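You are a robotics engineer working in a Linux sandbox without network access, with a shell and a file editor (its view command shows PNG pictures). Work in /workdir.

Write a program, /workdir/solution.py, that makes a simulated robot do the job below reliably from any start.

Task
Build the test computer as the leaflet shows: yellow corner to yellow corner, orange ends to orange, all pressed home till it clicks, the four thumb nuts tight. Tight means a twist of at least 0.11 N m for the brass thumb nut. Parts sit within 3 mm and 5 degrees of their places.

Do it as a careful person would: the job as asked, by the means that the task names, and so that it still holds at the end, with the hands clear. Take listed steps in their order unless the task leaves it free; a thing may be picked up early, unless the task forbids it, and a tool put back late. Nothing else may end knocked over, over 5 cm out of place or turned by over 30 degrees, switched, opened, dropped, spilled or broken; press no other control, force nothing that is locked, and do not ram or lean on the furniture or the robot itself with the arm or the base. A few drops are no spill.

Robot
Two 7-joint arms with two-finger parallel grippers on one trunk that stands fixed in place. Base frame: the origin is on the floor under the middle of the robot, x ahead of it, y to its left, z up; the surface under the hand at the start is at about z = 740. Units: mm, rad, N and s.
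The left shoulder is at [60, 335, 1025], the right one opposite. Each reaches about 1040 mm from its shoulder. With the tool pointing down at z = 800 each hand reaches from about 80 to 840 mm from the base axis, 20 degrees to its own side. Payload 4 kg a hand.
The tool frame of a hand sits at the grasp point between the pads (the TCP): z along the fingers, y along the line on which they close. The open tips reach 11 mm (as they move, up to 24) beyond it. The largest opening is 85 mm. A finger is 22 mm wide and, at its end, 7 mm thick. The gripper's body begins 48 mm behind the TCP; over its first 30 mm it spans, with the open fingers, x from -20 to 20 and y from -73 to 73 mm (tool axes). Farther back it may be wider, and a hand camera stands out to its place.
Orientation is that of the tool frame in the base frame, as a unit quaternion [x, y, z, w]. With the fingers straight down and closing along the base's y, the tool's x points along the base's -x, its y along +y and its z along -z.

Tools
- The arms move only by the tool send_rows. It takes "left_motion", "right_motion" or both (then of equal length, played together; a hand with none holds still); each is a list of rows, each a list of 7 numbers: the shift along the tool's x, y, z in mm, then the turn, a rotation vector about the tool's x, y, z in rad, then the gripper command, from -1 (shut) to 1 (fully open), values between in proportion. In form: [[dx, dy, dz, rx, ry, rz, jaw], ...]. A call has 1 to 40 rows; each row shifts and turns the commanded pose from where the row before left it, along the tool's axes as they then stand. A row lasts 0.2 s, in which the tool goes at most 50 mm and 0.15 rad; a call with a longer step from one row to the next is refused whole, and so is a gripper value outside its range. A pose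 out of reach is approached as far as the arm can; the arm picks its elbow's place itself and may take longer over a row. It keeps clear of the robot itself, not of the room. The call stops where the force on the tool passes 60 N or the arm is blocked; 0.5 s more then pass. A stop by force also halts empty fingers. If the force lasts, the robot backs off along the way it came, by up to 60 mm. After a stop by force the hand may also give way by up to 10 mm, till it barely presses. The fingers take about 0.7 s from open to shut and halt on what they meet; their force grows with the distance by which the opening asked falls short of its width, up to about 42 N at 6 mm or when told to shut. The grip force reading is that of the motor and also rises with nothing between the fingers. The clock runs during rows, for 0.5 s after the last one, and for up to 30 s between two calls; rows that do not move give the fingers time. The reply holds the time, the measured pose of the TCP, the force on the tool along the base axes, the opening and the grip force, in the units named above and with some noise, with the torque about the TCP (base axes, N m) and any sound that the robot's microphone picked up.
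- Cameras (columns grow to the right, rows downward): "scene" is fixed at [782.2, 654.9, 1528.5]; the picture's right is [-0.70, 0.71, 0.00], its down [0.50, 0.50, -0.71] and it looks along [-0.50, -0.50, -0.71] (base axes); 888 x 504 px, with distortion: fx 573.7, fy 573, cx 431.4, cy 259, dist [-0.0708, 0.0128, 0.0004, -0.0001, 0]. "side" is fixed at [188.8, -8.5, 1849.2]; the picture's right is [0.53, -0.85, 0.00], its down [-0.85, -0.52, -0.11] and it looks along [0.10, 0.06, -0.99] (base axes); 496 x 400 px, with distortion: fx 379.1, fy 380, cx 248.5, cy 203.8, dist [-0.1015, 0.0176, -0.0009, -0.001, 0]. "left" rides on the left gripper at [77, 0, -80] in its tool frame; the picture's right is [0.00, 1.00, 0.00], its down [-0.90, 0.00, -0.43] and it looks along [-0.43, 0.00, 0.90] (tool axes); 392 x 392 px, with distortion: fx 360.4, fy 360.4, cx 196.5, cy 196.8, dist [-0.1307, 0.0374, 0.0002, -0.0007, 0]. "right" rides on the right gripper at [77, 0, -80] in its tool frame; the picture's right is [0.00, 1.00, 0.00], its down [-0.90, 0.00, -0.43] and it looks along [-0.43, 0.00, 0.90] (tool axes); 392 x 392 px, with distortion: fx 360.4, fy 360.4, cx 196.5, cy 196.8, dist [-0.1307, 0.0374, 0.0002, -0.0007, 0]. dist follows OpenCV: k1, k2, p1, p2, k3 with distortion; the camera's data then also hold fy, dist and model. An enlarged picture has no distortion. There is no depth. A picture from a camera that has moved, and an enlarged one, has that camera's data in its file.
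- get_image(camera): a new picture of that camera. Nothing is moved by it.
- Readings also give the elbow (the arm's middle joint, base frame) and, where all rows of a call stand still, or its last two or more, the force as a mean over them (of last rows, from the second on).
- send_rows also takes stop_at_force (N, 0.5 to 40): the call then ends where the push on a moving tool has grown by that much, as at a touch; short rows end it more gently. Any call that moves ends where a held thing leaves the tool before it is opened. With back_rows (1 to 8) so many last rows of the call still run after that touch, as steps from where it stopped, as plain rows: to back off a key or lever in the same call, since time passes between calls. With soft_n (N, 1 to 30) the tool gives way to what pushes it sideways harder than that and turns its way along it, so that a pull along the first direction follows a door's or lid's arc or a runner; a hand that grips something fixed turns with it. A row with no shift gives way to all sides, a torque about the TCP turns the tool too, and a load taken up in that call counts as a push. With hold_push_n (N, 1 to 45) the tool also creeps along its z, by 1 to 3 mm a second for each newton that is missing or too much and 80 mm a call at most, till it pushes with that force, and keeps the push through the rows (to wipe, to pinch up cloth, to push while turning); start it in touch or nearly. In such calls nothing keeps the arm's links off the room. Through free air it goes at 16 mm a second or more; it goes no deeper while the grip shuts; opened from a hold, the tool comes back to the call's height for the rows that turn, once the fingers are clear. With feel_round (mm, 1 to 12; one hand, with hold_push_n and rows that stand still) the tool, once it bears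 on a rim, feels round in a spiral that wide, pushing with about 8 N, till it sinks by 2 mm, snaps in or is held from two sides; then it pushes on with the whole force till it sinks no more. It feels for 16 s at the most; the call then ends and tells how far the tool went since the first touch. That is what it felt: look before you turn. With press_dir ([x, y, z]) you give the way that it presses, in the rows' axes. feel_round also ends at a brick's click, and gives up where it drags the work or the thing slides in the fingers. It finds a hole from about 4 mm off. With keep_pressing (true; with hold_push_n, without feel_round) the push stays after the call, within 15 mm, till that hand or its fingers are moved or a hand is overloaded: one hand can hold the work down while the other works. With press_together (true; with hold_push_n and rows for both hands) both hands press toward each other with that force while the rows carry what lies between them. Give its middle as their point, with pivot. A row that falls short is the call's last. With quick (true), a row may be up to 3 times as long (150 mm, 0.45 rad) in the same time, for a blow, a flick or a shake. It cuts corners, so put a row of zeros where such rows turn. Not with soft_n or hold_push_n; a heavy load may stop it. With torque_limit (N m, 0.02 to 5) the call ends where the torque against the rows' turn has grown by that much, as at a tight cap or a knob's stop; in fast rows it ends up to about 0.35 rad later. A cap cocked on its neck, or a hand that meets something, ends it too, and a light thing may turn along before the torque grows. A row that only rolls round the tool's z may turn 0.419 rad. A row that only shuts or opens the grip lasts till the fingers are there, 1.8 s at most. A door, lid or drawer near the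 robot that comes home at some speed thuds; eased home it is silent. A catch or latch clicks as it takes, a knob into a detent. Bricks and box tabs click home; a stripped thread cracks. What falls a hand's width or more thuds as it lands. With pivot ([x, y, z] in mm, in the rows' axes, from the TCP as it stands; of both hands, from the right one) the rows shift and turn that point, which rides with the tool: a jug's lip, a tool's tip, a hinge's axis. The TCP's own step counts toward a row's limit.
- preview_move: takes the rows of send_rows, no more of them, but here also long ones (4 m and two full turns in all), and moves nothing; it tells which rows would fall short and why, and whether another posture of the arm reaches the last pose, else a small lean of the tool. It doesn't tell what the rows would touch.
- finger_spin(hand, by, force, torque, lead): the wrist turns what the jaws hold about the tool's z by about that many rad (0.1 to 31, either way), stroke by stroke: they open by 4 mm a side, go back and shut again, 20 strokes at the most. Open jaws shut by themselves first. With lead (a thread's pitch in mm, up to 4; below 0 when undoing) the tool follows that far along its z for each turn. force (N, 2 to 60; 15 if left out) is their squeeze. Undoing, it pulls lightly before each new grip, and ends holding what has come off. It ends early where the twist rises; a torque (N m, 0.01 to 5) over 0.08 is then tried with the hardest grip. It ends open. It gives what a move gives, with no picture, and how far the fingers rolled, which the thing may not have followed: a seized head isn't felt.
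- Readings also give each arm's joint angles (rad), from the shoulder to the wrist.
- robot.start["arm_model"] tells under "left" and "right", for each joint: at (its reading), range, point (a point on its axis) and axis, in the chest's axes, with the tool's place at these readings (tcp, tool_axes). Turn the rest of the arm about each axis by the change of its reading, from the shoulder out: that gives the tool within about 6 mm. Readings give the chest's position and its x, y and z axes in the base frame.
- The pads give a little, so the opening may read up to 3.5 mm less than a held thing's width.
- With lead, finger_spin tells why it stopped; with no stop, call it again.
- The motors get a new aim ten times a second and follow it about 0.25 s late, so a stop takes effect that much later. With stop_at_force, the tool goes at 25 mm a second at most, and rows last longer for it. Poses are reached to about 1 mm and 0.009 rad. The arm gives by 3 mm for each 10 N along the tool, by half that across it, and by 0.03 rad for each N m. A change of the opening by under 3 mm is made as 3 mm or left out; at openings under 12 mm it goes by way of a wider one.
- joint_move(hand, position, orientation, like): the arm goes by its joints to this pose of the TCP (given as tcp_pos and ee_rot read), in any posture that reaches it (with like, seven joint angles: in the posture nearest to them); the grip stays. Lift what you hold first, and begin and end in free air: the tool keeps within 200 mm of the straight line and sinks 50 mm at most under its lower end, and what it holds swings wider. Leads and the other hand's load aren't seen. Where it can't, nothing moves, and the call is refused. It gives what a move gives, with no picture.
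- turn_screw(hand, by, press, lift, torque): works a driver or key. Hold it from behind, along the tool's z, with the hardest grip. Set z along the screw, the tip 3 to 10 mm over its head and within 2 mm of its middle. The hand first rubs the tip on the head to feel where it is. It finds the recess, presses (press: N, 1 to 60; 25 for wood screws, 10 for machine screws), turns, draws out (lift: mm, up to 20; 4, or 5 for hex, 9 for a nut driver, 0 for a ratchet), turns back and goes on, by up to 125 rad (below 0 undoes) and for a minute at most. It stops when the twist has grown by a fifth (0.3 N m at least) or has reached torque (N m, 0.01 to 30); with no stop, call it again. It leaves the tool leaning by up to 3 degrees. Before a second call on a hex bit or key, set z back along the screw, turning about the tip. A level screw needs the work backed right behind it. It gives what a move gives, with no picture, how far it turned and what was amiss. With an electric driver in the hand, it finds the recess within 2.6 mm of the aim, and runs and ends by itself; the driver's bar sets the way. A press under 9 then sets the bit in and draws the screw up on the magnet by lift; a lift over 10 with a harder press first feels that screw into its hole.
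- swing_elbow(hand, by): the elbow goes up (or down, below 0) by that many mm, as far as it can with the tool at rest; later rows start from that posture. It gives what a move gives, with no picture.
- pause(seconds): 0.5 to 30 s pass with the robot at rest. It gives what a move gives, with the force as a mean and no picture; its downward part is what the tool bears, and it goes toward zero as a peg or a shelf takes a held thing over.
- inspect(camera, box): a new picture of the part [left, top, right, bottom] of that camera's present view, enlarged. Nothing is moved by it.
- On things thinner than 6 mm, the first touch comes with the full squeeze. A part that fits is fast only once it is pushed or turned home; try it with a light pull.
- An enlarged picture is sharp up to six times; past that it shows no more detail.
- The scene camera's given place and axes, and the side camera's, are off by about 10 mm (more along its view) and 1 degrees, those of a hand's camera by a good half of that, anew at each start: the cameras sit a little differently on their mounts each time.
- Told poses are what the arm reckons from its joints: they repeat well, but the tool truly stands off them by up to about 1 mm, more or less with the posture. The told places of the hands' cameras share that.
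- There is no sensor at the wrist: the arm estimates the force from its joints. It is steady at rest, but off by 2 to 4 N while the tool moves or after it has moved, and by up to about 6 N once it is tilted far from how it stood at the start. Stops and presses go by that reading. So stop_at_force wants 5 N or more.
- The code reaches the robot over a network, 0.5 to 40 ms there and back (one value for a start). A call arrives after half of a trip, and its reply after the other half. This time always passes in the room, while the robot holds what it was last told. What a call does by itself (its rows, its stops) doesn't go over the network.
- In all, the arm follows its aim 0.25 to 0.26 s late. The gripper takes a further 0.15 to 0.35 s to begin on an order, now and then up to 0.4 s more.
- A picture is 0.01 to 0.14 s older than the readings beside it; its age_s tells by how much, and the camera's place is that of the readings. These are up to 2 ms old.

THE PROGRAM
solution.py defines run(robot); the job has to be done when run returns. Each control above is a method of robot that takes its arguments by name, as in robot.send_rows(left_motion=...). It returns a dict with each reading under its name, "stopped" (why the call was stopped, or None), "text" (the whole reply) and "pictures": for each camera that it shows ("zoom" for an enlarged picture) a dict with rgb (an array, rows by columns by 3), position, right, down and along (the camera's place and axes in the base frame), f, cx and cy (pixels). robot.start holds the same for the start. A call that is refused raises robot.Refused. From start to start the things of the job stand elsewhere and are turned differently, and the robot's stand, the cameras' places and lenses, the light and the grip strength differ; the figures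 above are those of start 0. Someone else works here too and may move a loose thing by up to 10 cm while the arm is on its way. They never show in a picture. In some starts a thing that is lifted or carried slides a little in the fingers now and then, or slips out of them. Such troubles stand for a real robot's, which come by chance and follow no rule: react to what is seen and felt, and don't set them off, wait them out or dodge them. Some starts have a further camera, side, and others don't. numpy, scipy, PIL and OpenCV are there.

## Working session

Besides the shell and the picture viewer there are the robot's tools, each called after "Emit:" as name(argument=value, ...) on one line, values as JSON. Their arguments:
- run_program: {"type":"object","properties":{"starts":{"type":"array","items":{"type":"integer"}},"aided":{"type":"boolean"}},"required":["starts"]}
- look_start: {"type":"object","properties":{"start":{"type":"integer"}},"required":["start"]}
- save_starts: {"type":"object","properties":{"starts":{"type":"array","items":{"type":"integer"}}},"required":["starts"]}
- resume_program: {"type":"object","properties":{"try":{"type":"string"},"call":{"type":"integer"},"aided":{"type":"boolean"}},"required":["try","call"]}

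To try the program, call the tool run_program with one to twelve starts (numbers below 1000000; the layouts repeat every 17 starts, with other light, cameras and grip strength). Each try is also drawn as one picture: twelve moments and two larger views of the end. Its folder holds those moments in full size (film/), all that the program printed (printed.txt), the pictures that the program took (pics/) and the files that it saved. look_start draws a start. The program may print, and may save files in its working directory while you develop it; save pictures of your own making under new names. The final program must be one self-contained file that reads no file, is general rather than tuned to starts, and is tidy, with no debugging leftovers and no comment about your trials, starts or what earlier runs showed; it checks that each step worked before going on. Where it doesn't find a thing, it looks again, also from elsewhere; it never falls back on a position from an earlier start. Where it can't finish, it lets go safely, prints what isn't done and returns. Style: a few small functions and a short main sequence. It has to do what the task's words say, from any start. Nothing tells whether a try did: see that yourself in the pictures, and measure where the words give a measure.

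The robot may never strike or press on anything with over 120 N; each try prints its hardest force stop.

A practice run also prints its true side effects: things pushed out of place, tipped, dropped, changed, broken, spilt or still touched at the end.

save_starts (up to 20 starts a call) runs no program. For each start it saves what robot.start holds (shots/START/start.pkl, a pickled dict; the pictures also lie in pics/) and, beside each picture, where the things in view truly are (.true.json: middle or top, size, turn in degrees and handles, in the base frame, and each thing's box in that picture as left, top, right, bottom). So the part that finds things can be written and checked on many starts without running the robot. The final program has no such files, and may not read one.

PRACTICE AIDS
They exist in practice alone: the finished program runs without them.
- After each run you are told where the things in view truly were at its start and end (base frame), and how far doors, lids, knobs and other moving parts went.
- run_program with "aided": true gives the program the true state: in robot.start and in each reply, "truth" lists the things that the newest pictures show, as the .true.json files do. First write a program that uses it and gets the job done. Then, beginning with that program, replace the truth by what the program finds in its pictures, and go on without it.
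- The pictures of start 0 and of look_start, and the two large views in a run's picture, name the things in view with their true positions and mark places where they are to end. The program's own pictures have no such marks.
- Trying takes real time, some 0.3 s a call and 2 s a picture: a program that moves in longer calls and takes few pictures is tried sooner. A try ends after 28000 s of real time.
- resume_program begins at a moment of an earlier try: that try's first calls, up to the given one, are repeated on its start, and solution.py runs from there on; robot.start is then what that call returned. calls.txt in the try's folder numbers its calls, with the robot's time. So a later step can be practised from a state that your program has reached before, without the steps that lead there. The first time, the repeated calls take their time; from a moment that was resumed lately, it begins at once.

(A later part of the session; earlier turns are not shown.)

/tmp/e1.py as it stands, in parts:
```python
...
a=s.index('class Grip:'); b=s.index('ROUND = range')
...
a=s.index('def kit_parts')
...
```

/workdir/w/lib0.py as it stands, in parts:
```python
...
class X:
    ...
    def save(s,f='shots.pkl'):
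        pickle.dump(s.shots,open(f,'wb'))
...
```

```bash
cd /workdir; cat w/sh.py w/tools.py w/st.py w/t21.py w/pl.py w/t18.py; cat runs/025_start27/log.txt | cut -c1-200 | head -220
```

```text
exec(open('/workdir/w/tools.py').read())
# sh.py regex cols [runglob]: montage of the drawn fits (env SC scale, PLAIN, GAIN)
ims=[];ks=[]
for d in (sorted(glob.glob('/workdir/runs/'+sys.argv[3])) if len(sys.argv)>3 else [rundir()]):
    V,D=meta(d);tag=d.split('start')[-1]
    if sys.argv[1][0]=='@':
        for c in eval(sys.argv[1][1:]):
            if c in V: ims.append(overlay(getview(d,V,c),[],1,float(os.environ.get('GAIN',1.2))));ks.append('%s %d'%(tag,c))
        continue
    for m in D:
        if 'label' in m and re.search(sys.argv[1],m['label']):
            for c in m['views']:
                ims.append(overlay(getview(d,V,c),[] if os.environ.get('PLAIN') else [(globals()[m['solid']],m['T'])],1,float(os.environ.get('GAIN',1.2))));ks.append('%s %s %.2f'%(tag,m['label'],m['score']))
mont(ims,int(sys.argv[2]),names=ks,scale=float(os.environ.get('SC',1)));print(len(ks))
import glob,pickle,sys,os,re,time
import numpy as np
for _f in sorted(glob.glob('/workdir/w/src/[a-y]_*.py')): exec(compile(open(_f).read(),_f,'exec'))
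from PIL import Image,ImageDraw
from scipy.optimize import least_squares
np.set_printoptions(precision=2,suppress=True,linewidth=200)
def load(run):
    S=pickle.load(open(glob.glob(f'/workdir/runs/{run}')[0]+'/shots.pkl','rb'))
    if 'start' in S:
        w={c:cast(S['start'][c]['rgb']) for c in ('left','right')}
        for p in S.values():
            if 'side' in p and 'tool' in p: p['white']=w[p['side']]
    return S
def mkview(p,mount=None,screens=()):
    v=View(p,p['tool']@(p['mount'] if mount is None else mount),p.get('white',np.ones(3)),screens); v.tool=p['tool']; return v
def mont(ims,cols,out='/workdir/w/a.png',names=None,scale=1):
    w=max(i.shape[1] for i in ims);h=max(i.shape[0] for i in ims)
    W=Image.new('RGB',(w*cols,h*((len(ims)+cols-1)//cols)))
    for k,i in enumerate(ims):
        im=Image.fromarray(np.ascontiguousarray(i))
        if names: ImageDraw.Draw(im).text((3,3),names[k],fill=(255,0,255))
        W.paste(im,((k%cols)*w,(k//cols)*h))
    if scale!=1: W=W.resize((int(W.width*scale),int(W.height*scale)),Image.LANCZOS)
    W.save(out)
def overlay(v,things,k=1,gain=1):
    im=cv2.resize(np.clip(v.rgb.astype(float)*gain,0,255).astype(np.uint8),None,fx=k,fy=k,interpolation=cv2.INTER_CUBIC)
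    for j,(s,T) in enumerate(things):
        for u in v.trace(s,T,v.visible_edges(s,T))[1]:
            x,y=np.round((u+.5)*k-.5).astype(int); im[y:y+1+(k>1),x:x+1+(k>1)]=[(255,0,255),(0,255,0),(0,255,255)][j%3]
    return im
def ortho(views,T,ar,br,res,tick=10,gain=1):
    "plane z=0 of frame T; image columns = frame x (ar), rows = frame y (br)"
    a=np.arange(*ar,res);b=np.arange(*br,res);A,B=np.meshgrid(a,b);P=carry(T,np.stack([A,B,A*0],-1))
    im=np.zeros(A.shape+(3,),np.uint8);best=np.full(A.shape,-1e9)
    for v in views:
        u=v.project(P);q=np.where(v.inside(u,1),-np.abs(u-v.size/2).max(-1),-2e9);m=q>best
        im[m]=sample(np.clip(v.rgb*float(gain),0,255).astype(np.uint8),u)[m];best=np.maximum(best,q)
    im=Image.fromarray(im);d=ImageDraw.Draw(im)
    xs=np.arange(np.ceil(ar[0]/tick)*tick,ar[1],tick);ys=np.arange(np.ceil(br[0]/tick)*tick,br[1],tick)
    for x in xs:
        d.text(((x-ar[0])/res-6,1),'%g'%x,fill=(255,255,0))
        for y in ys: d.rectangle([(x-ar[0])/res,(y-br[0])/res]*2,fill=(255,0,255)); d.point([((x-ar[0])/res+i,(y-br[0])/res+j) for i,j in((1,0),(-1,0),(0,1),(0,-1))],fill=(255,0,255))
    for y in ys: d.text((1,(y-br[0])/res-5),'%g'%y,fill=(255,255,0))
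    return np.array(im)
def refine(solid,groups,fixed=(),reaches=(1.5,1,.7,.5,.4,.3,.25,.2,.2),sig=1.0,freeT=True,sigT=(3,.02),flat=True):
    """groups: list of [T, views]; refine piece params (lo/hi faces) and per-group poses. returns solid, sd"""
    P=solid.drawn.copy();n=len(P);npc=len(solid.pieces);P0=P.copy()
    # params per piece: centre(3), half(3)
    for reach in reaches:
        s=Solid(P[:npc],P[npc:],solid.spacing)
        N=6*n+6*len(groups);H=np.zeros((N,N));g=np.zeros(N)
        for gi,(T,views) in enumerate(groups):
            for v in views:
                rows=v.visible_edges(s,T)
                if len(rows)<3: continue
                pts,px,nr=v.trace(s,T,rows);pc=s.drawn[rows[:,0].astype(int)]
                rows=rows.copy();rows[:,1:4]=(carry(inv(T),pts)-pc[:,:3])/np.maximum(pc[:,3:6],1e-6)
                ray=carry(inv(v.pose),pts);sc=v.f/ray[:,2].mean();win=max(reach*sc,1.5)
                miss,d=v.nearest_edges(px,nr,win)
                pull=np.c_[nr,-(nr*ray[:,:2]).sum(1)/ray[:,2]]*v.f/ray[:,2:]@v.pose[:3,:3].T@T[:3,:3]
                J=np.zeros((len(pts),N));k=rows[:,0].astype(int);ar=np.arange(len(pts))
                for a in range(3):
                    J[ar,6*k+a]=pull[:,a]
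                    J[ar,6*k+3+np.where((P[k,6]>0)&(a==1),0,a)]+=pull[:,a]*rows[:,1+a]
                J[:,6*n+6*gi:6*n+6*gi+6]=np.c_[pull,np.cross(carry(inv(T),pts),pull)]
                w=d**2/(1+(2*miss/win)**2)**2/win**2
                H+=J.T@(J*w[:,None]);g+=J.T@(w*miss)
        pr=np.full((n,6),sig**-2.)
        for k in fixed:
            if isinstance(k,tuple): pr[k[0],list(k[1:])]=1e8
            else: pr[k]=1e8
        pr[:,3:][P0[:,3:6]==0]=1e8;pr[P0[:,6]>0,4]=1e8
        pt=np.tile(np.repeat(np.array(sigT)**-2.,3),len(groups))*(1 if freeT else 1e9)
        H+=np.diag(np.r_[pr.ravel(),pt]);dP=(P-P0)[:,:6];dP[P0[:,6]>0,4]=0;g[:6*n]-=(pr*dP).ravel()
        x=np.linalg.solve(H,g)
        P[:,:6]+=x[:6*n].reshape(n,6);P[:,3:6]=np.where(P0[:,3:6]==0,0,np.abs(P[:,3:6]));r=P[:,6]>0;P[r,4]=P[r,3]
        for gi,G in enumerate(groups): G[0]=G[0]@twist(x[6*n+6*gi:][:6])
    sd=np.sqrt(np.diag(np.linalg.inv(H)))[:6*n].reshape(n,6)
    return Solid(P[:npc],P[npc:],solid.spacing),sd
def show(s,sd=None,names=None):
    for k,p in enumerate(s.drawn):
        print('%2d %-8s %s c(%.2f, %.2f) size(%.2f, %.2f) z(%.2f, %.2f)'%(k,names[k] if names else '','rod' if p[6] else 'box',p[0],p[1],2*p[3],2*p[4],p[2]-p[5],p[2]+p[5]),'' if sd is None else 'sd %.2f'%sd[k,:5].max())
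def stations(S,prefix,mount=None):
    ks=[k for k in S if re.match(prefix,k)];st=sorted({k.rsplit('_',1)[0] for k in ks})
    return {s:[mkview(S[k],mount) for k in ks if k.rsplit('_',1)[0]==s] for s in st}
DEG=np.array([1,1,1,57.2958,57.2958,57.2958])
def survey(run,side='right'):
    S=load(run);M=pickle.load(open('/workdir/w/mm.pkl','rb'))[run,side,85]
    return S,M
def sv(run,name,side='right'):
    S,M=survey(run,side);return {k:mkview(p,M) for k,p in S.items() if k.split('_')[0]==name}
import json
def rundir(pat=None):
    return sorted(glob.glob('/workdir/runs/'+(pat or '*')))[-1]
def meta(d):
    out=[];f=open(d+'/meta.pkl','rb')
    while True:
        try: out.append(pickle.load(f))
        except Exception: break
    return {m['view']:m for m in out if 'view' in m},[m for m in out if 'view' not in m]
def getview(d,V,call):
    m=V[call];calls=[int(l.split()[0]) for l in open(d+'/calls.txt') if l.split()[-1]=='inspect']
    fs=sorted(glob.glob(d+'/pics/*_zoom.json'),key=lambda f:int(os.path.basename(f).split('_')[0]))
    f=fs[calls.index(call)-len(calls)]
    p=json.load(open(f));p['rgb']=np.array(Image.open(f[:-4]+'png').convert('RGB'))
    v=View(p,m['pose'],m['white'],[(Solid(s),T) for s,T in m['screens']]);v.tool=m['tool'];v.call=call;return v
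# state of a run at a call: bench with the parts from the checkpoint before, arms from raw.txt
exec(open('/workdir/w/pl.py').read())
import gzip
def state(run,call):
    d=rundir(run); s=int(d.split('start')[-1].split('_')[0])%17; b=demo(s)
    fs=[f for f in glob.glob(d+'/state_*.pkl') if int(f.split('_')[-2])<=call]
    st=pickle.load(gzip.open(max(fs,key=lambda f:int(f.split('_')[-2])),'rb'))
    b.frame=st['frame']; b.leaflet=globals()[st['leaflet'][0]],st['leaflet'][1]
    for p,x in zip(b.parts,st['parts']): vars(p).update(x)
    for h,x in zip(b.hands,st['hands']): vars(h).update(x)
    last={}
    for l in open(d+'/raw.txt'):
        m=re.match(r'\[(\d+) [\d.]+\] \w+ ([lr]) .* w ([\d.]+) [-\d.]+ q (\[[^]]*\])',l)
        if m and int(m[1])<=call: last[m[2]]=(eval(m[4]),float(m[3]))
    for h in b.hands:
        if h.side[0] in last: setq(b,h,*last[h.side[0]])
    return b
def worst(b,h,P,q,load):
    out=[(gaps(s.at(P@pl),o.at(T))[0]-6*(s is WRIST),sname(o),sname(s)) for s,pl in load for o,T in b.things()]
    out+=[(gaps(h.arm.limbs(q),o.at(T))[0]-10,sname(o),'limbs') for o,T in b.things()[1:]]
    out+=[(room(h,P,b.other(h).boxes(),load,q,0),'other arm','')]
    return min(out)
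# refit regression: t21.py run regex
exec(open('/workdir/w/tools.py').read())
d=rundir(sys.argv[1]); V,D=meta(d)
for m in D:
    if 'label' in m and re.search(sys.argv[2],m['label']) and 'T0' in m:
        vs=[getview(d,V,c) for c in m['views']]; s=globals()[m['solid']]; out=[]
        for g in (0,1):
            for v in vs:
                im=v.smooth if not g else 22*np.sqrt(v.smooth+4)
                v.slopes=[cv2.Sobel(im,-1,*dd,scale=1/8) for dd in ((1,0),(0,1))]
            T,sc=fit(s,m['T'],vs,0.5,(2,2,0.05,1,1,1),axes=vs[0].tool)
            out.append('%.2f %s'%(sc,np.round((carry(T,s.middle)-carry(m['T'],s.middle))@vs[0].tool[:3,:3],2)[:2]))
        print(m['label'],'%.2f'%m['score'],*out,sep=' | ')
# offline planner test on recognised poses
exec(open('/workdir/w/off.py').read())
sys.path.insert(0,'/workdir/w')
from tr import truth
rec={}
for f in sorted(glob.glob('/workdir/w/rec_*.pkl'))+glob.glob('/workdir/w/new_*.pkl'): rec.update(pickle.load(open(f,'rb')))
def sm(m): return '%s c%.0f w%.0f o%.0f/%.0f g%.0f'%(m.hand.side[0],m.cost,m.grip.width,m.opening,m.release,slant(m.goal@m.place))
def stock(s):
    c='/workdir/w/stock_%d.pkl'%s
    if os.path.exists(c): return pickle.load(open(c,'rb'))
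    for d in sorted(glob.glob('/workdir/runs/*_start*'),reverse=True):
        if int(d.split('start')[-1].split('_')[0])%17==s and os.path.exists(d+'/meta.pkl'):
            for m in meta(d)[1]:
                if 'stock' in m and all(p is not None for p in m['stock']):
                    pickle.dump(m,open(c,'wb')); return m
def setup(s):
    b=demo(s); m=stock(s)
    if m:
        b.frame=m['frame']; b.leaflet=globals()[m['leaflet'][0]],m['leaflet'][1]
        for p,T in zip(b.parts,m['stock']): p.pose=T
        return b
    nuts=[T for (a,n),T in rec.items() if a==s and n.startswith('nut')]
    tn=[t for t in truth(s) if t['name'].startswith('brass')]
    for k,t in zip((1,2,3,16),tn):
        c=[T for T in nuts if np.linalg.norm(carry(T,NUT.middle)-t['centre'])<5]
        b.parts[k].pose=c[0] if c else shift(*t['centre'])@turn('x',t['tilt'])@shift(*-NUT.middle)
    for k,n in ((6,'sink'),(7,'wireless'),(9,'beeper'),(13,'cooler'),(14,'fan'),(15,'card')):
        if (s,n) in rec and s!=3 or k<10: b.parts[k].pose=rec.get((s,n),b.parts[k].pose)
    L={0:(244,13,5.8),1:(235,-55,2),2:(220,-100,1.5),3:(227,-115,2.5),4:(226,16,0),5:(226,107,-2.7),8:(231,27,4),12:(228,75,2.9),15:(233,30,4.6),16:(243,-97,5.6)}
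    if s in L: b.leaflet=LEAFLET_STAND,shift(*L[s][:2],TABLE)@turn('z',L[s][2])@turn('y',-52)
    return b
def sname(solid): return next((k for k, v in globals().items() if v is solid and k.isupper()), '?')
def why(b,part,pose,grips=None,top=8,limit=81):
    things=b.things(part); out=[]; P_=Planner(b,part)
    for i,g in enumerate(part.grips):
        T=pose@g.pose
        if slant(T)>limit or not len(g.shifts[0]): continue
        mv=g.shifts[0]@T[:3,:3].T
        G=[(gaps(s.at(T),o.at(P),mv)-6*(s is WRIST),sname(o) if o is not FLOORING else 'floor',sname(s)) for s,_ in bare(g.width,min(g.width+5,85)) for o,P in things]
        A=np.array([x[0] for x in G]); k=A.min(0).argmax(); j=A[:,k].argmin()
        ik=''.join(h.side[0] for h in b.hands if h.arm.solve(T) is not None)
        rk=''.join(h.side[0] for h in b.hands if reachable(h,T,P_.obstacles) is not None)
        out.append((-A[j,k]+50*(not ik),'   grip %d w%.0f slant %.0f gap %.1f %s ik %s reach %s cost %.1f'%(i,g.width,slant(T),A[j,k],G[j][1:],ik,rk,(P_.access(pose,g)[0]+g.shifts[1]).min())))
    for _,l in sorted(out)[:top]: print(l)
    print('   (%d grips, %d upright enough)'%(len(part.grips),len(out)))
exec(open('/workdir/w/pl.py').read())
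for s in eval(sys.argv[1]):
    b=setup(s)
    print('==',s)
    for k,p in enumerate(b.parts):
        if len(sys.argv)>2 and k not in eval(sys.argv[2]):
            p.pose=b.goals(p)[0]; p.seated=True; continue
        t0=time.time(); out=''
        try:
            for _ in range(3):
                moves,ready=Planner(b,p).plan()
                out+='[tilt %.0f sl%.0f %s]'%(np.degrees(np.arccos(np.clip(p.pose[2,2],-1,1))),slant(p.pose@moves[0].place),' > '.join(map(sm,moves)))
                p.pose=moves[-1].goal
                if ready: break
        except Trouble as e: out+=' TROUBLE %s'%e
        print('  %2d %-9s %.0fs'%(k,p.name[:9],time.time()-t0),out,flush=True)
        p.pose=b.goals(p)[0]; p.seated=True
[0 0 c0] resumed /workdir/runs/023_start27/state_196_229.40.pkl 229.4
[197 231 c1] CHECKPOINT before 0 mainboard call 197 MB 101
[197 231 c1]   plan mainboard [ 60.1 268.1 -11.5] tilt 0 ready slant 0 left cost 2.5 w 23 open 37/37 slant at goal 0
[200 235 c1]   refit grasp BOARD moved [-0.3  1.1  0. ] [-0.2  0.5  0.1] score 0.55
[205 242 c1]   grasped mainboard width 24.8 of 23.4
[210 249 c1]   refit check_hold BOARD moved [ 0.1  0.1 -0. ] [0.2 0.2 0.1] score 0.6
[215 256 c1]     feel place 7 True short by [-0.  -0.5  7.2] F [-1.3 -0.8 -1.1]
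[215 256 c1]   release mainboard [-0.4 -0.3  0.4] tilt 0 F [-1.3 -0.8 -1.1] w 24.8
[218 260 c1]   placed, clicked False
[224 268 c3] confirm mainboard [ 0.2 -0.5  0.  -0.2 -0.   0.1] 0.6
[225 270 c3] CHECKPOINT before 1 thumb nut call 225 MB 145
[225 270 c3]   plan thumb nut [-150.6  -12.4  -26.9] tilt 1 ready slant 1 right cost 4.6 w 16 open 30/30 slant at goal 0
[230 280 c3]   refit grasp NUT moved [ 0.4  0.2 -0. ] [-0.2  0.2 -0. ] score 0.5
[235 287 c3]   grasped thumb nut width 15.6 of 16.0
[240 293 c3]   refit check_hold NUT moved [-0.7 -0.1 -0. ] [-0.  -0.5 -0. ] score 0.46
[241 293 c3]   refit aim STUD moved [0.1 0.6 0. ] [ 0. -0.  0.] score 0.55
[244 297 c3]     feel place 7 True short by [-0.2  0.6  6.4] F [-0.4  0.5  0.2]
[244 297 c3]   release thumb nut [ 52.2 -95.4   4.4] tilt 0 F [-0.4  0.5  0.2] w 15.6
[247 301 c3]   placed, clicked False
[248 302 c3] CHECKPOINT before 2 thumb nut call 248 MB 153
[248 302 c3]   plan thumb nut [-61.3 284.2 -26.1] tilt 1 ready slant 1 right cost 4.2 w 16 open 30/30 slant at goal 0
[250 305 c4]   refit grasp NUT moved [-0.5  0.2 -0. ] [ 0.2 -0.   0.1] score 0.6
[253 310 c4]   grasped thumb nut width 15.6 of 16.0
[258 316 c4]   refit check_hold NUT moved [ 0.4 -0.   0. ] [ 0.5 -0.1  0. ] score 0.58
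[259 316 c4]   refit aim STUD moved [-0.3 -0.3  0. ] [ 0.  0. -0.] score 0.49
[262 320 c4]     feel place 7 True short by [0.4 0.2 8.1] F [-0.5  0.   1. ]
[262 320 c4]   release thumb nut [86.2 95.5  5.6] tilt 0 F [-0.5  0.   1. ] w 15.6
[265 324 c4]   placed, clicked False
[266 325 c4] CHECKPOINT before 3 thumb nut call 266 MB 154
< truncated lines 247-277 >
...re 6 chipset heat sink call 351 MB 156
[351 463 c9]   plan chipset heat sink [ -93.3 -414.5  -26.7] tilt 0 ready slant 10 right cost 5.4 w 36 open 50/50 slant at goal 10
[354 469 c9]   refit grasp HEAT_SINK moved [-0.6 -4.4 -0. ] [-1.1  0.1 -0.1] score 0.68
[359 477 c9]   grasped chipset heat sink width 36.0 of 36.0
[364 484 c9]   refit check_hold HEAT_SINK moved [-0.1 -0.   0. ] [ 0.2 -0.8 -0. ] score 0.47
[365 484 c9]   refit aim BOARD moved [0.1 0.4 0. ] [ 0.  -0.  -0.2] score 0.61
[370 490 c9]     feel place 7 True short by [-0.2  0.1 11.8] F [-1.6  0.1  1.3]
[371 507 c9]     feel_round [445.9, 34.2, 811.6] [-3.8, 1.7, 6.3] right joints allow a turn about the tool's z of: [6.109, -1.222] the right tool went since the first touch: [-3.9, 2.0, -5.3]
[371 507 c9]   release chipset heat sink [42.5 16.6 -0.3] tilt 2 F [-3.8  1.7  6.3] w 36.0
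[374 511 c9]   placed, clicked False
[380 523 c10]     feel press 30 True short by [ 0.   0.1 30.8] F [-0.4  0.1  1.9]
[382 529 c10]     feel press 40 True short by [-0.3  0.1 40.9] F [-1.1 -1.1  2.2]
[383 531 c10]   TROUBLE press the chipset heat sink did not click
[395 544 c14]   recognise chipset heat sink blue 1215 [38. 17.] 3 views 0.78 [38.4 17.8  1.8] tilt 0 mid [436.8  35.  788.6]
[395 544 c14]   plan chipset heat sink [38.4 17.8  1.8] tilt 0 ready slant 0 left cost 4.7 w 26 open 40/40 slant at goal 0
[400 558 c14]   refit grasp HEAT_SINK moved [-0.3 -0.3 -0. ] [ 0.2 -0.5  0.1] score 0.62
[404 564 c14]   grasped chipset heat sink width 26.0 of 26.0
[409 568 c15]   refit check_hold HEAT_SINK moved [ 0.1 -0.1  0. ] [ 0.7  0.5 -0.3] score 0.54
[410 568 c15]   refit aim BOARD moved [-0.6 -0.1  0. ] [ 0.  -0.  -0.2] score 0.65
[415 574 c15]     feel place 7 True short by [ 0.3  0.5 10.1] F [-1.3  0.4 -1.3]
[416 586 c15]     heard snap
[416 586 c15]     feel_round [443.8, 33.2, 817.0] [0.1, -0.3, -0.7] left joints allow a turn about the tool's z of: [6.283, -1.745] the left tool went since the first touch: [-1.3, 0.8, -1.2] heard: s
[416 586 c15]   release chipset heat sink [46.5 15.8  1.5] tilt 1 F [ 0.1 -0.3 -0.7] w 26.0
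[419 590 c15]   placed, clicked True
[420 590 c15] CHECKPOINT before 7 wireless module call 420 MB 192
[420 590 c23]   plan wireless module [ -26.2 -432.2  -27. ] tilt 90 DETOUR slant 23 left cost 9.8 w 33 open 47/47 slant at goal 40
[423 604 c23]   refit grasp WIRELESS moved [-0.9 -0.5  0. ] [-0.2  0.2 -0.6] score 0.47
[428 612 c23]   grasped wireless module width 33.6 of 33.4
[433 625 c23]     feel set_down 7 False short by [0.4 0.1 2. ] F [-0.2 -0.2  4.1]
[433 625 c23]   release wireless module [137.1 260.1  -9.8] tilt 90 F [-0.2 -0.2  4.1] w 33.6
[454 648 c31]   recognise wireless module gold 73 [-51.  31.] 3 views 0.22 [-56.3  27.1  -3.9] tilt 69 mid [326.5  44.1 780. ]
[471 674 c31]   TROUBLE travel the other arm is in the way
[471 674 c31]   TROUBLE travel the other arm is in the way
[489 699 c37]   recognise wireless module gold 49 [127. 271.] 3 views 0.45 [137.3 260.1 -12.3] tilt 90 mid [518.8 277.3 765.6]
[489 699 c38]   plan wireless module [137.3 260.1 -12.3] tilt 90 ready slant 60 right cost 9.9 w 8 open 22/22 slant at goal 30
[491 708 c38]   TROUBLE travel the other arm is in the way
[509 726 c44]   recognise wireless module gold 117 [-53.  31.] 3 views 0.4 [-29.1  12.    8.8] tilt 145 mid [369.1  19.7 772.9]
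[509 726 c48]   TROUBLE plan no way was found to get hold of the wireless module
[509 726 c48]   survey locate got 0 of 1
[521 748 c55]   recognise wireless module gold 175 [-56.  30.] 3 views 0.24 [-54.6  24.8   0.1] tilt 61 mid [329.1  42.7 786. ]
[546 789 c56]   survey locate got 0 of 1
[558 802 c62]   recognise wireless module gold 199 [-56.  28.] 3 views 0.46 [-60.9  23.6   1.1] tilt 125 mid [351.1  40.8 769.3]
[558 802 c65]   TROUBLE plan no way was found to get hold of the wireless module
[570 824 c73]   recognise wireless module gold 182 [-55.  29.] 3 views 0.31 [-37.6  20.8  23.4] tilt 49 mid [367.   27.1 812.1]
[610 879 c79]   recognise wireless module gold 117 [-59.  26.] 3 views 0.66 [-53.4  24.6   0.5] tilt 122 mid [354.9  31.9 769.4]
[610 879 c83]   TROUBLE plan no way was found to get hold of the wireless module
[622 900 c86]   recognise wireless module gold 132 [-54.  31.] 3 views 0.19 [-55.9  24.3  -3.3] tilt 72 mid [326.6  41.8 779.8]
[662 951 c93]   recognise wireless module gold 155 [-58.  28.] 3 views 0.42 [-51.6  26.3  -1.5] tilt 155 mid [348.6  50.5 761.3]
[662 951 c96]   TROUBLE plan no way was found to get hold of the wireless module
[674 972 c103]   recognise wireless module gold 177 [-55.  28.] 3 views 0.25 [-54.5  26.4   0.4] tilt 59 mid [329.4  43.6 786.8]
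[714 1028 c111]   recognise wireless module gold 119 [-59.  26.] 3 views 0.3 [-51.8  26.7   0.9] tilt 58 mid [346.4  58.1 787.6]
[746 1074 c117]   recognise wireless module gold 34 [128. 283.] 3 views 0.46 [137.6 260.2 -11.8] tilt 89 mid [519.  277.5 766.3]
[746 1074 c118]   plan wireless module [137.6 260.2 -11.8] tilt 89 ready slant 59 right cost 9.6 w 8 open 22/22 slant at goal 30
[752 1093 c118]   refit grasp WIRELESS moved [ 1.1 -0.2  0. ] [0.1 0.3 0.2] score 0.5
[757 1100 c118]   grasped wireless module width 8.8 of 8.3
[762 1108 c118]   refit check_hold WIRELESS moved [-1.3 -0.1  0. ] [-0.6 -0.7  0.3] score 0.42
[763 1108 c118]   refit aim BOARD moved [-0.5 -0.3  0.6] [ 0.  -0.1 -0.1] score 0.48
[766 1112 c118]     feel place 7 True short by [-0.   0.4 12.2] F [-1.2 -0.4  3.1]
[767 1117 c118]     heard snap
[767 1117 c118]     feel_round [438.8, -35.3, 816.5] [-1.8, -0.1, 3.1] right joints allow a turn about the tool's z of: [4.538, -2.967] the right tool went since the first touch: [0.3, 0.2, -5.5] hear
[767 1117 c118]   release wireless module [ 39.7 -64.    1.1] tilt 3 F [-1.8 -0.1  3.1] w 9.2
[770 1121 c118]   placed, clicked True
[771 1122 c118] CHECKPOINT before 8 security module call 771 MB 227
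[771 1122 c118]   plan security module [-127.8 -261.8  -23.2] tilt 0 ready slant 0 left cost 3.2 w 6 open 20/20 slant at goal 0
[777 1135 c119]   refit grasp SECURITY moved [ 0.1 -0.4  0. ] [-0.   0.   0.3] score 0.54
[782 1143 c119]   grasped security module width 6.0 of 5.6
[787 1148 c119]   refit check_hold SECURITY moved [-0.6 -0.3 -0. ] [-0.1  0.1 -0.1] score 0.43
[788 1148 c119]   refit aim BOARD moved [-0.9  1.5  0. ] [ 0. -0. -0.] score 0.64
[792 1153 c119]     feel place 7 True short by [ 0.2 -0.5 12.7] F [-1.2  0.8  0.8]
[793 1159 c119]     heard snap
[793 1159 c119]     feel_round [444.3, -7.1, 813.6] [-1.0, 2.1, 3.1] left joints allow a turn about the tool's z of: [2.967, -4.712] the left tool went since the first touch: [-0.3, 0.5, -5.6] heard: 
[793 1159 c119]   release security module [ 46.7 -24.4   0.5] tilt 1 F [-1.   2.1  3.1] w 6.0
[796 1163 c119]   placed, clicked True
[797 1164 c119] CHECKPOINT before 9 beeper module call 797 MB 227
[797 1164 c124]   plan beeper module [-122.  -156.2  -21.5] tilt 90 DETOUR slant 4 left cost 4.6 w 12 open 26/26 slant at goal 4
[800 1173 c125]   refit grasp BEEPER moved [-0.4 -0.4 -0. ] [-0.5 -0.  -0.5] score 0.55
[805 1180 c125]   grasped beeper module width 12.0 of 11.8
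[810 1192 c125]     feel set_down 7 False short by [ 0.2  0.  -0.2] F [0. 0. 1.]
[810 1192 c125]   release beeper module [-47.2 269.1 -19.9] tilt 90 F [0. 0. 1.] w 12.0
[826 1211 c130]   recognise beeper module black 566 [-22.  53.] 3 views 0.45 [-12.1  61.7   7.4] tilt 161 mid [386.2  75.1 774.2]
[826 1211 c144]   TROUBLE plan no way was found to get hold of the beeper module
[829 1233 c145]   survey examine got 0 of 3
[841 1245 c150]   recognise beeper module black 138 [-38. 263.] 3 views 0.54 [-47.8 269.3 -21.6] tilt 90 mid [357.7 277.4 756.3]
[841 1245 c151]   plan beeper module [-47.8 269.3 -21.6] tilt 90 ready slant 60 right cost 12.5 w 12 open 26/26 slant at goal 30
[847 1264 c151]   refit grasp BEEPER moved [0.5 0.7 0. ] [-0.5 -0.2  0.4] score 0.54
[852 1271 c151]   grasped beeper module width 12.0 of 11.8
[859 1284 c151]   refit check_hold BEEPER moved [-0.7  0.7 -0. ] [-0.2 -0.3  0.1] score 0.2
[867 1294 c152]   side check 3 views 0.29 [ 1.   0.8 -1.3] [-0.1 -2.   0.5]
[868 1294 c152]   refit aim BOARD moved [0.3 0.1 0.3] [ 0.  -0.  -0.1] score 0.45
[874 1304 c152]     feel place 7 True short by [ 0.  -0.1 13.7] F [-1.2  0.1  0. ]
[875 1321 c152]     feel_round [479.4, 71.3, 816.1] [-4.6, 4.5, 6.8] right joints allow a turn about the tool's z of: [1.745, -6.283] the right tool went since the first touch: [0.7, 3.3, -3.6]
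[876 1322 c152]   TROUBLE place the beeper module stays 3.1 mm off its seat
[879 1324 c152]   refit check_hold BEEPER moved [-1.2 -0.5 -0. ] [ 0.3  0.4 -0.1] score 0.2
[886 1331 c153]   side check 3 views 0.4 [ 1.5 -0.5 -2.7] [ 0.8 25.5  0.9]
[889 1339 c153]     STOPPED send_rows stopped in row 7 (right hand): the force on the tool passed its limit at 60 N (the readings are from after the stop); the commanded pose is now the measured one
[890 1340 c153]   TROUBLE cross the right arm was stopped: stopped in row 7 (right hand): the force on the tool passed its limit at 60 N (the readings are from after the stop); the commanded pose is n
[895 1360 c153]     feel set_down 7 False short by [ 0.2 -0.5  0.3] F [-2.3  0.7  0. ]
[895 1360 c153]   release beeper module [-47.5 268.9 -20.2] tilt 90 F [-2.3  0.7  0. ] w 11.6
[912 1384 c159]   recognise beeper module black 644 [-28.  52.] 3 views 0.21 [-30.8  78.3  34.8] tilt 136 mid [374.2  90.9 804.2]
[921 1399 c164]   recognise beeper module black 103 [-39. 256.] 3 views 0.56 [-49.4 269.  -21.4] tilt 90 mid [356.1 277.  756.4]
[921 1399 c165]   plan beeper module [-49.4 269.  -21.4] tilt 90 ready slant 61 right cost 16.4 w 12 open 26/26 slant at goal 30
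[926 1413 c165]   refit grasp BEEPER moved [1.1 0.7 0. ] [-0.5 -0.2  0.6] score 0.53
[931 1421 c165]   grasped beeper module width 11.6 of 11.8
[937 1432 c165]   refit check_hold BEEPER moved [ 1.4 -0.1  0. ] [-0.2 -0.1  0. ] score 0.2
[944 1439 c166]   TROUBLE check_hold the beeper module cannot be made out in the fingers
[944 1439 c166]   side check 3 views 0.23 [0. 0. 0.] [0. 0. 0.]
[948 1445 c166]   refit check_hold BEEPER moved [ 1.4 -0.  -0. ] [-0.1  0.1  0. ] score 0.2
[955 1452 c166]   TROUBLE check_hold the beeper module cannot be made out in the fingers
[955 1452 c166]   side check 3 views 0.23 [0. 0. 0.] [0. 0. 0.]
[959 1458 c166]   refit check_hold BEEPER moved [ 1.3 -0.1 -0. ] [-0.1  0.3  0. ] score 0.2
[966 1464 c167]   TROUBLE check_hold the beeper module cannot be made out in the fingers
[966 1464 c167]   side check 3 views 0.23 [0. 0. 0.] [0. 0. 0.]
[971 1480 c167]     feel set_down 7 False short by [-0.3 -0.2 -0.4] F [-3.1  3.1  0. ]
[971 1480 c167]   release beeper module [-49.6 268.8 -20.7] tilt 91 F [-3.1  3.1  0. ] w 11.6
[988 1504 c174]   recognise beeper module black 625 [-31.  52.] 3 views 0.23 [-37.8  80.4  36.8] tilt 116 mid [370.5  94.7 809.4]
[997 1519 c179]   recognise beeper module black 96 [-41. 255.] 3 views 0.55 [-50.7 268.5 -20.8] tilt 92 mid [354.6 276.4 756.7]
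[997 1519 c179]   plan beeper module [-50.7 268.5 -20.8] tilt 92 ready slant 62 left cost 16.0 w 12 open 26/26 slant at goal 30
[1002 1533 c180]   refit grasp BEEPER moved [ 0.1  0.1 -0. ] [-0.1 -0.1  0.7] score 0.39
[1007 1541 c180]   grasped beeper module width 12.0 of 11.8
[1013 1552 c180]   refit check_hold BEEPER moved [0.5 0.2 0. ] [ 0.3 -0.3  0. ] score 0.29
[1014 1552 c180]   refit aim BOARD moved [0.4 0.6 0. ] [ 0.1 -0.  -0.1] score 0.75
[1019 1558 c180]     feel place 7 True short by [-0.3 -0.6 13.3] F [-1.2  2.1  0.7]
[1020 1564 c180]     heard snap
[1020 1564 c180]     feel_round [469.2, 69.4, 810.9] [-2.8, 2.6, 2.9] left joints allow a turn about the tool's z of: [2.443, -5.411] the left tool went since the first touch: [-0.6, -1.3, -6.7] heard
[1020 1564 c180]   release beeper module [83.3 66.2  0.4] tilt 3 F [-2.8  2.6  2.9] w 12.0
[1023 1567 c180]   placed, clicked True
[1024 1568 c180] CHECKPOINT before 10 boot stick call 1024 MB 270
[1024 1568 c181]   plan boot stick [-127.8 -372.1  -23.2] tilt 0 ready slant 10 left cost 2.8 w 8 open 22/22 slant at goal 10
[1025 1570 c181]   TROUBLE travel no free way for the left arm
[1025 1570 c181]   TROUBLE travel the other arm is in the way
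[1025 1570 c181]   TROUBLE travel the other arm is in the way
[1041 1590 c183]   recognise boot stick gold 256 [-124. -379.] 3 views 0.74 [-127.7 -371.9  -22.5] tilt 0 mid [ 270.8 -354.7  778.7]
[1041 1590 c184]   plan boot stick [-127.7 -371.9  -22.5] tilt 0 ready slant 10 left cost 2.9 w 8 open 22/22 slant at goal 10
[1045 1601 c184]   refit grasp BOOT_STICK moved [ 0.1  0.1 -0. ] [-0.4  0.1 -0.9] score 0.59
[1050 1609 c184]   grasped boot stick width 8.0 of 7.5
[1055 1615 c184]   refit check_hold BOOT_STICK moved [ 0.1  0.3 -0. ] [ 0.3 -0.7 -0.1] score 0.45
[1056 1615 c184]   refit aim BOARD moved [-0.8  0.3  0. ] [0. 0. 0.] score 0.8
[1061 1621 c184]     feel place 7 True short by [ 0.  -0.7 15.6] F [-2.   0.9  0.5]
[1062 1624 c184]     heard snap
[1062 1624 c184]     feel_round [313.8, 40.0, 828.9] [-1.1, 3.2, 0.7] left joints allow a turn about the tool's z of: [3.491, -5.061] the left tool went since the first touch: [-0.3, 0.6, -6.4] heard:
[1062 1624 c184]   release boot stick [-85.   19.8   1.3] tilt 0 F [-1.1  3.2  0.7] w 8.0
[1065 1628 c184]   placed, clicked True
[1066 1629 c184] CHECKPOINT before 11 memory module call 1066 MB 270
[1066 1629 c185]   plan memory module [  46.  -352.3  -27.1] tilt 3 ready slant 3 right cost 4.2 w 6 open 20/20 slant at goal 0
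[1070 1637 c185]   refit grasp MEMORY moved [-0.6 -0.5  0. ] [0.1 0.5 0.1] score 0.87
[1075 1644 c185]   grasped memory module width 6.4 of 6.0
[1080 1651 c185]   refit check_hold MEMORY moved [ 0.4 -0.  -0. ] [0.  0.4 0.3] score 0.7
[1081 1651 c185]   refit aim BOARD moved [-1.   0.8  0. ] [ 0.1  0.  -0.2] score 0.62
[1086 1657 c185]     feel place 7 True short by [ 0.6  0.  12.3] F [-0.5  0.   0.8]
[1087 1674 c185]     feel_round [392.8, 81.8, 833.6] [4.0, -6.1, 10.3] right joints allow a turn about the tool's z of: [2.967, -4.712] the right tool went since the first touch: [-0.5, 0.6, -2.7] sto
[1087 1674 c185]   release memory module [-5.1 63.9  4.1] tilt 1 F [ 4.  -6.1 10.3] w 6.4
[1090 1678 c185]   placed, clicked False
[1096 1690 c185]     heard snap
[1096 1690 c185]     feel press 30 True short by [ 0.7  4.9 31.3] F [-1.7 -1.2  3.3]
[1098 1692 c185] CHECKPOINT before 12 memory module call 1098 MB 270
[1098 1692 c186]   plan memory module [  45.4 -400.1  -27.1] tilt 3 ready slant 3 right cost 6.0 w 6 open 20/15 slant at goal 0
[1101 1697 c186]   refit grasp MEMORY moved [-0.5 -0.6  0. ] [ 0.   0.5 -0. ] score 0.86
[1105 1704 c186]   grasped memory module width 6.0 of 6.0
[1110 1712 c186]   refit check_hold MEMORY moved [ 0.8  0.3 -0. ] [0.1 0.2 0.2] score 0.73
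[1111 1712 c186]   refit aim BOARD moved [-0.8  0.5  0. ] [ 0.   0.  -0.1] score 0.45
[1116 1717 c186]   TROUBLE send the memory module has left the fingers
```

```bash
cd /workdir; grep -E "feel place|feel_round|release|feel press|plan " runs/025_start27/log.txt | sed -E 's/(left|right) joints allow[^]]*\]//' | awk -F'[][ ]' '$2>1110 || ($2>266 && $2<352)' | cut -c1-170; echo; grep -E "cooler|STOCK" runs/024_start20/log.txt | cut -c1-200; ls runs/024_start20 runs/024_start20/film
```

```text
[286 354 c6]     feel place 7 True short by [ 0.3 -0.   6.9] F [ 0.1 -1.1  0.8]
[286 354 c6]   release thumb nut [-86.   95.6   4.3] tilt 0 F [ 0.1 -1.1  0.8] w 15.6
[290 359 c6]   plan processor [ -57.7 -206.7  -13.5] tilt 0 ready slant 0 right cost 5.9 w 32 open 46/46 slant at goal 0
[312 391 c7]     feel place 7 True short by [ 0.2 -0.1  7.4] F [-0.5 -1.5  1.2]
[312 391 c7]   release processor [-21.1  -5.5   3.6] tilt 0 F [-0.5 -1.5  1.2] w 33.2
[322 404 c8]   plan socket frame [ -61.3 -288.8  -17.1] tilt 0 ready slant 0 right cost 6.8 w 57 open 71/71 slant at goal 0
[339 429 c8]     feel place 7 True short by [-0.1 -0.   8.4] F [-0.9 -1.1  0.6]
[340 446 c8]     feel_round [375.4, 34.1, 799.9] [6.7, -4.6, 8.5]  the right tool went since the first touch: [-0.8, -0.3, -1.3]
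[340 446 c8]   release socket frame [-22.4  -5.9   0.3] tilt 1 F [ 6.7 -4.6  8.5] w 56.8
[349 461 c8]     feel press 30 True short by [ 1.8 -0.1 30.9] F [ 0.5 -1.2  4. ]
[351 463 c9]   plan chipset heat sink [ -93.3 -414.5  -26.7] tilt 0 ready slant 10 right cost 5.4 w 36 open 50/50 slant at goal 10
[1130 1738 c201]   plan memory module [-5.8 82.3 47.7] tilt 179 DETOUR slant 9 right cost 8.3 w 6 open 15/20 slant at goal 9
[1163 1797 c218]   plan memory module [-5.  66.1 38.8] tilt 171 DETOUR slant 9 right cost 10.7 w 6 open 15/20 slant at goal 9
[1200 1864 c227]   plan memory module [-6.1 83.   7.9] tilt 5 ready slant 5 left cost 6.4 w 6 open 20/15 slant at goal 0
[1220 1894 c227]     feel place 7 True short by [ 0.1  0.5 13.1] F [-0.4  0.9  0.6]
[1221 1911 c227]     feel_round [393.7, 100.9, 835.8] [-2.4, 0.5, 8.9]  the left tool went since the first touch: [0.3, 1.7, -3.4] stops so far: 1, the hardest at 60 N
[1221 1911 c227]   release memory module [-4.  83.3  3.7] tilt 1 F [-2.4  0.5  8.9] w 6.4
[1230 1926 c227]     feel press 30 True short by [ 0.8 -0.6 30.7] F [-2.4  1.4  1.9]
[1232 1928 c228]   plan tower cooler [  55.5 -226.5  -25.1] tilt 0 ready slant 0 left cost 2.5 w 40 open 54/54 slant at goal 0
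[1251 1953 c228]     feel place 7 True short by [-0.   0.1  8.5] F [-2.4  1.5 -1.9]
[1252 1970 c228]     feel_round [375.9, 11.6, 878.6] [1.3, 2.1, 1.6]  the left tool went since the first touch: [-0.3, -0.7, 0.0] stops so far: 1, the hardest at 60 N
[1252 1970 c228]   release tower cooler [-21.5  -5.9   3.6] tilt 1 F [1.3 2.1 1.6] w 40.0
[1261 1984 c228]     feel press 30 True short by [-0.1  0.2 32. ] F [-2.3  1.4  1.4]
[1263 1986 c229]   plan cooler fan [  56.2 -295.1  -27.2] tilt 0 ready slant 0 right cost 5.7 w 80 open 85/85 slant at goal 0
[1281 2020 c229]     feel place 7 True short by [0.6 0.7 9.2] F [-2.3  0.5  1.9]
[1282 2037 c229]     feel_round [376.4, 48.7, 880.9] [0.6, 2.8, 8.9]  the right tool went since the first touch: [0.0, 0.7, -0.1] stops so far: 1, the hardest at 60 N
[1282 2037 c229]   release cooler fan [-21.2  28.1  35.7] tilt 1 F [0.6 2.8 8.9] w 80.0
[1291 2053 c229]     feel press 30 True short by [-0.5  0.1 32.9] F [-1.7 -1.5  1.5]
[1293 2056 c229]   plan video card [ 149.8 -274.3  -27.4] tilt 2 ready slant 2 right cost 2.9 w 17 open 31/31 slant at goal 0
[1313 2081 c230]     feel place 7 True short by [ 0.2  0.  17. ] F [-1.1 -0.3  0.4]
[1314 2086 c230]     feel_round [479.8, -14.8, 848.2] [-1.8, 0.0, -1.5]  the right tool went since the first touch: [0.9, -3.5, -8.4] heard: snap stops so far: 1, the har
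[1314 2086 c230]   release video card [ 72.3 -14.6   4.2] tilt 2 F [-1.8  0.  -1.5] w 17.6
[1318 2091 c232]   plan thumb nut [-151.1  373.1  -27. ] tilt 1 ready slant 10 right cost 4.9 w 16 open 30/30 slant at goal 10
[1332 2110 c235]   plan thumb nut [-151.   373.1  -27.3] tilt 1 ready slant 10 right cost 4.9 w 16 open 30/30 slant at goal 10
[1351 2143 c235]     feel place 7 True short by [ 0.2 -0.5  7.3] F [-0.6 -0.6  1.2]
[1351 2143 c235]   release thumb nut [  81.8 -117.7   84.7] tilt 0 F [-0.6 -0.6  1.2] w 16.0

[60 84 c10] confirm tower cooler [ 0.3  0.3  0.   0.2  0.  -0. ] 0.52
[66 90 c11] confirm cooler fan [ 0.3 -0.3 -0.   0.  -0.5 -0. ] 0.53
[202 259 c45] STOCK []
runs/024_start20:
calls.txt
film
film.png
log.txt
meta.pkl
pics
printed.txt
raw.txt
solution.py
state_203_261.50.pkl

runs/024_start20/film:
00_0s.png
01_20s.png
02_39s.png
03_56s.png
04_76s.png
05_95s.png
06_107s.png
07_127s.png
08_153s.png
09_192s.png
10_227s.png
11_262s.png
```

```bash
cd /workdir; cat runs/024_start20/log.txt | cut -c1-150 | sed -n 1,40p; python3 - <<'E'
from PIL import Image
import glob
fs=sorted(glob.glob('runs/024_start20/film/*.png'))
ims=[Image.open(f).convert('RGB') for f in fs]; print(ims[0].size)
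w,h=ims[0].size
s=0.55
W=Image.new('RGB',(int(w*s)*4,int(h*s)*3))
for k,i in enumerate(ims): W.paste(i.resize((int(w*s),int(h*s))),((k%4)*int(w*s),(k//4)*int(h*s)))
W.save('w/a.png')
E
```

```text
[3 4 c3] mount left [ 1.8  0.9  8.8  0.2 -0.5 -0.1] 0.5
[6 5 c4] mount right [ 2.3  0.7  5.3  0.4 -0.4  0.1] 0.53
[20 30 c6] kit [397.8 118.  778.2   0.    0.    0.1]
[27 40 c6] leaflet LEAFLET_STAND [ 221.4 -121.2  -34.5] [  2.1 -67.5  -1.1] 0.61
[37 54 c8] confirm mainboard [ 0.4 -0.7 -0.   0.  -0.1 -0. ] 0.64
[47 70 c9] confirm memory module [-0.4 -2.2  0.   0.   0.  -0. ] 0.77
[54 77 c9] confirm memory module [ 0.5  0.  -0.   2.4 -0.2 -0.1] 0.83
[60 84 c10] confirm tower cooler [ 0.3  0.3  0.   0.2  0.  -0. ] 0.52
[66 90 c11] confirm cooler fan [ 0.3 -0.3 -0.   0.  -0.5 -0. ] 0.53
[72 96 c12] confirm video card [ 1.4 -0.9 -0.2 -0.4 -0.4 -0. ] 0.63
[78 102 c13] confirm processor [ 0.5  0.1  0.   0.2 -0.   0. ] 0.64
[84 108 c13] confirm socket frame [ 0.5  0.2  0.  -0.1  0.  -0. ] 0.66
[90 113 c14] confirm chipset heat sink LOST 0.09
[96 119 c14] confirm wireless module LOST 0.28
[102 125 c15] confirm security module [ 0.3  0.1 -0.  -0.  -0.   0.2] 0.56
[108 131 c15] confirm beeper module LOST 0.11
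[114 136 c15] confirm boot stick [ 0.4 -0.1 -0.  -0.1 -0.2 -0. ] 0.64
[126 149 c19]   recognise chipset heat sink blue 833 [ -61. -427.] 3 views 0.77 [ -60.4 -420.6  -30.7] tilt 32 mid [ 338.4 -307.5  755.2]
[135 160 c24]   recognise beeper module black 133 [-135. -297.] 3 views 0.52 [-148.3 -294.7  -22. ] tilt 89 mid [ 261.8 -178.5  756.4]
[144 173 c28]   recognise thumb nut gold 94 [-171. -337.] 3 views 0.21 [-172.  -338.4  -28.4] tilt 123 mid [ 228.4 -215.2  746.1]
[144 173 c30]   recognise wireless module gold 94 [-171. -337.] 3 views 0.65 [-170.  -333.   -28.3] tilt 89 mid [ 228.7 -232.   750.1]
[156 192 c35]   recognise thumb nut gold 232 [-183.  -51.] 3 views 0.43 [-174.1  -51.4  -30.7] tilt 90 mid [216.8  65.9 747.5]
[182 228 c39]   recognise thumb nut gold 313 [-162.  343.] 3 views 0.54 [-157.3  331.4  -26.4] tilt 2 mid [239.8 449.3 758.8]
[192 244 c43]   recognise thumb nut gold 271 [-93. 290.] 3 views 0.56 [-91.3 280.7 -25.9] tilt 2 mid [305.7 398.7 759.3]
[202 259 c45]   recognise thumb nut gold 259 [-70. 235.] 3 views 0.64 [-69.6 229.5 -26.2] tilt 1 mid [327.5 347.3 759. ]
[202 259 c45] STOCK []
[203 262 c45] CHECKPOINT before 0 mainboard call 203 MB 246
[203 262 c45] END MB 246
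(640, 400)
```

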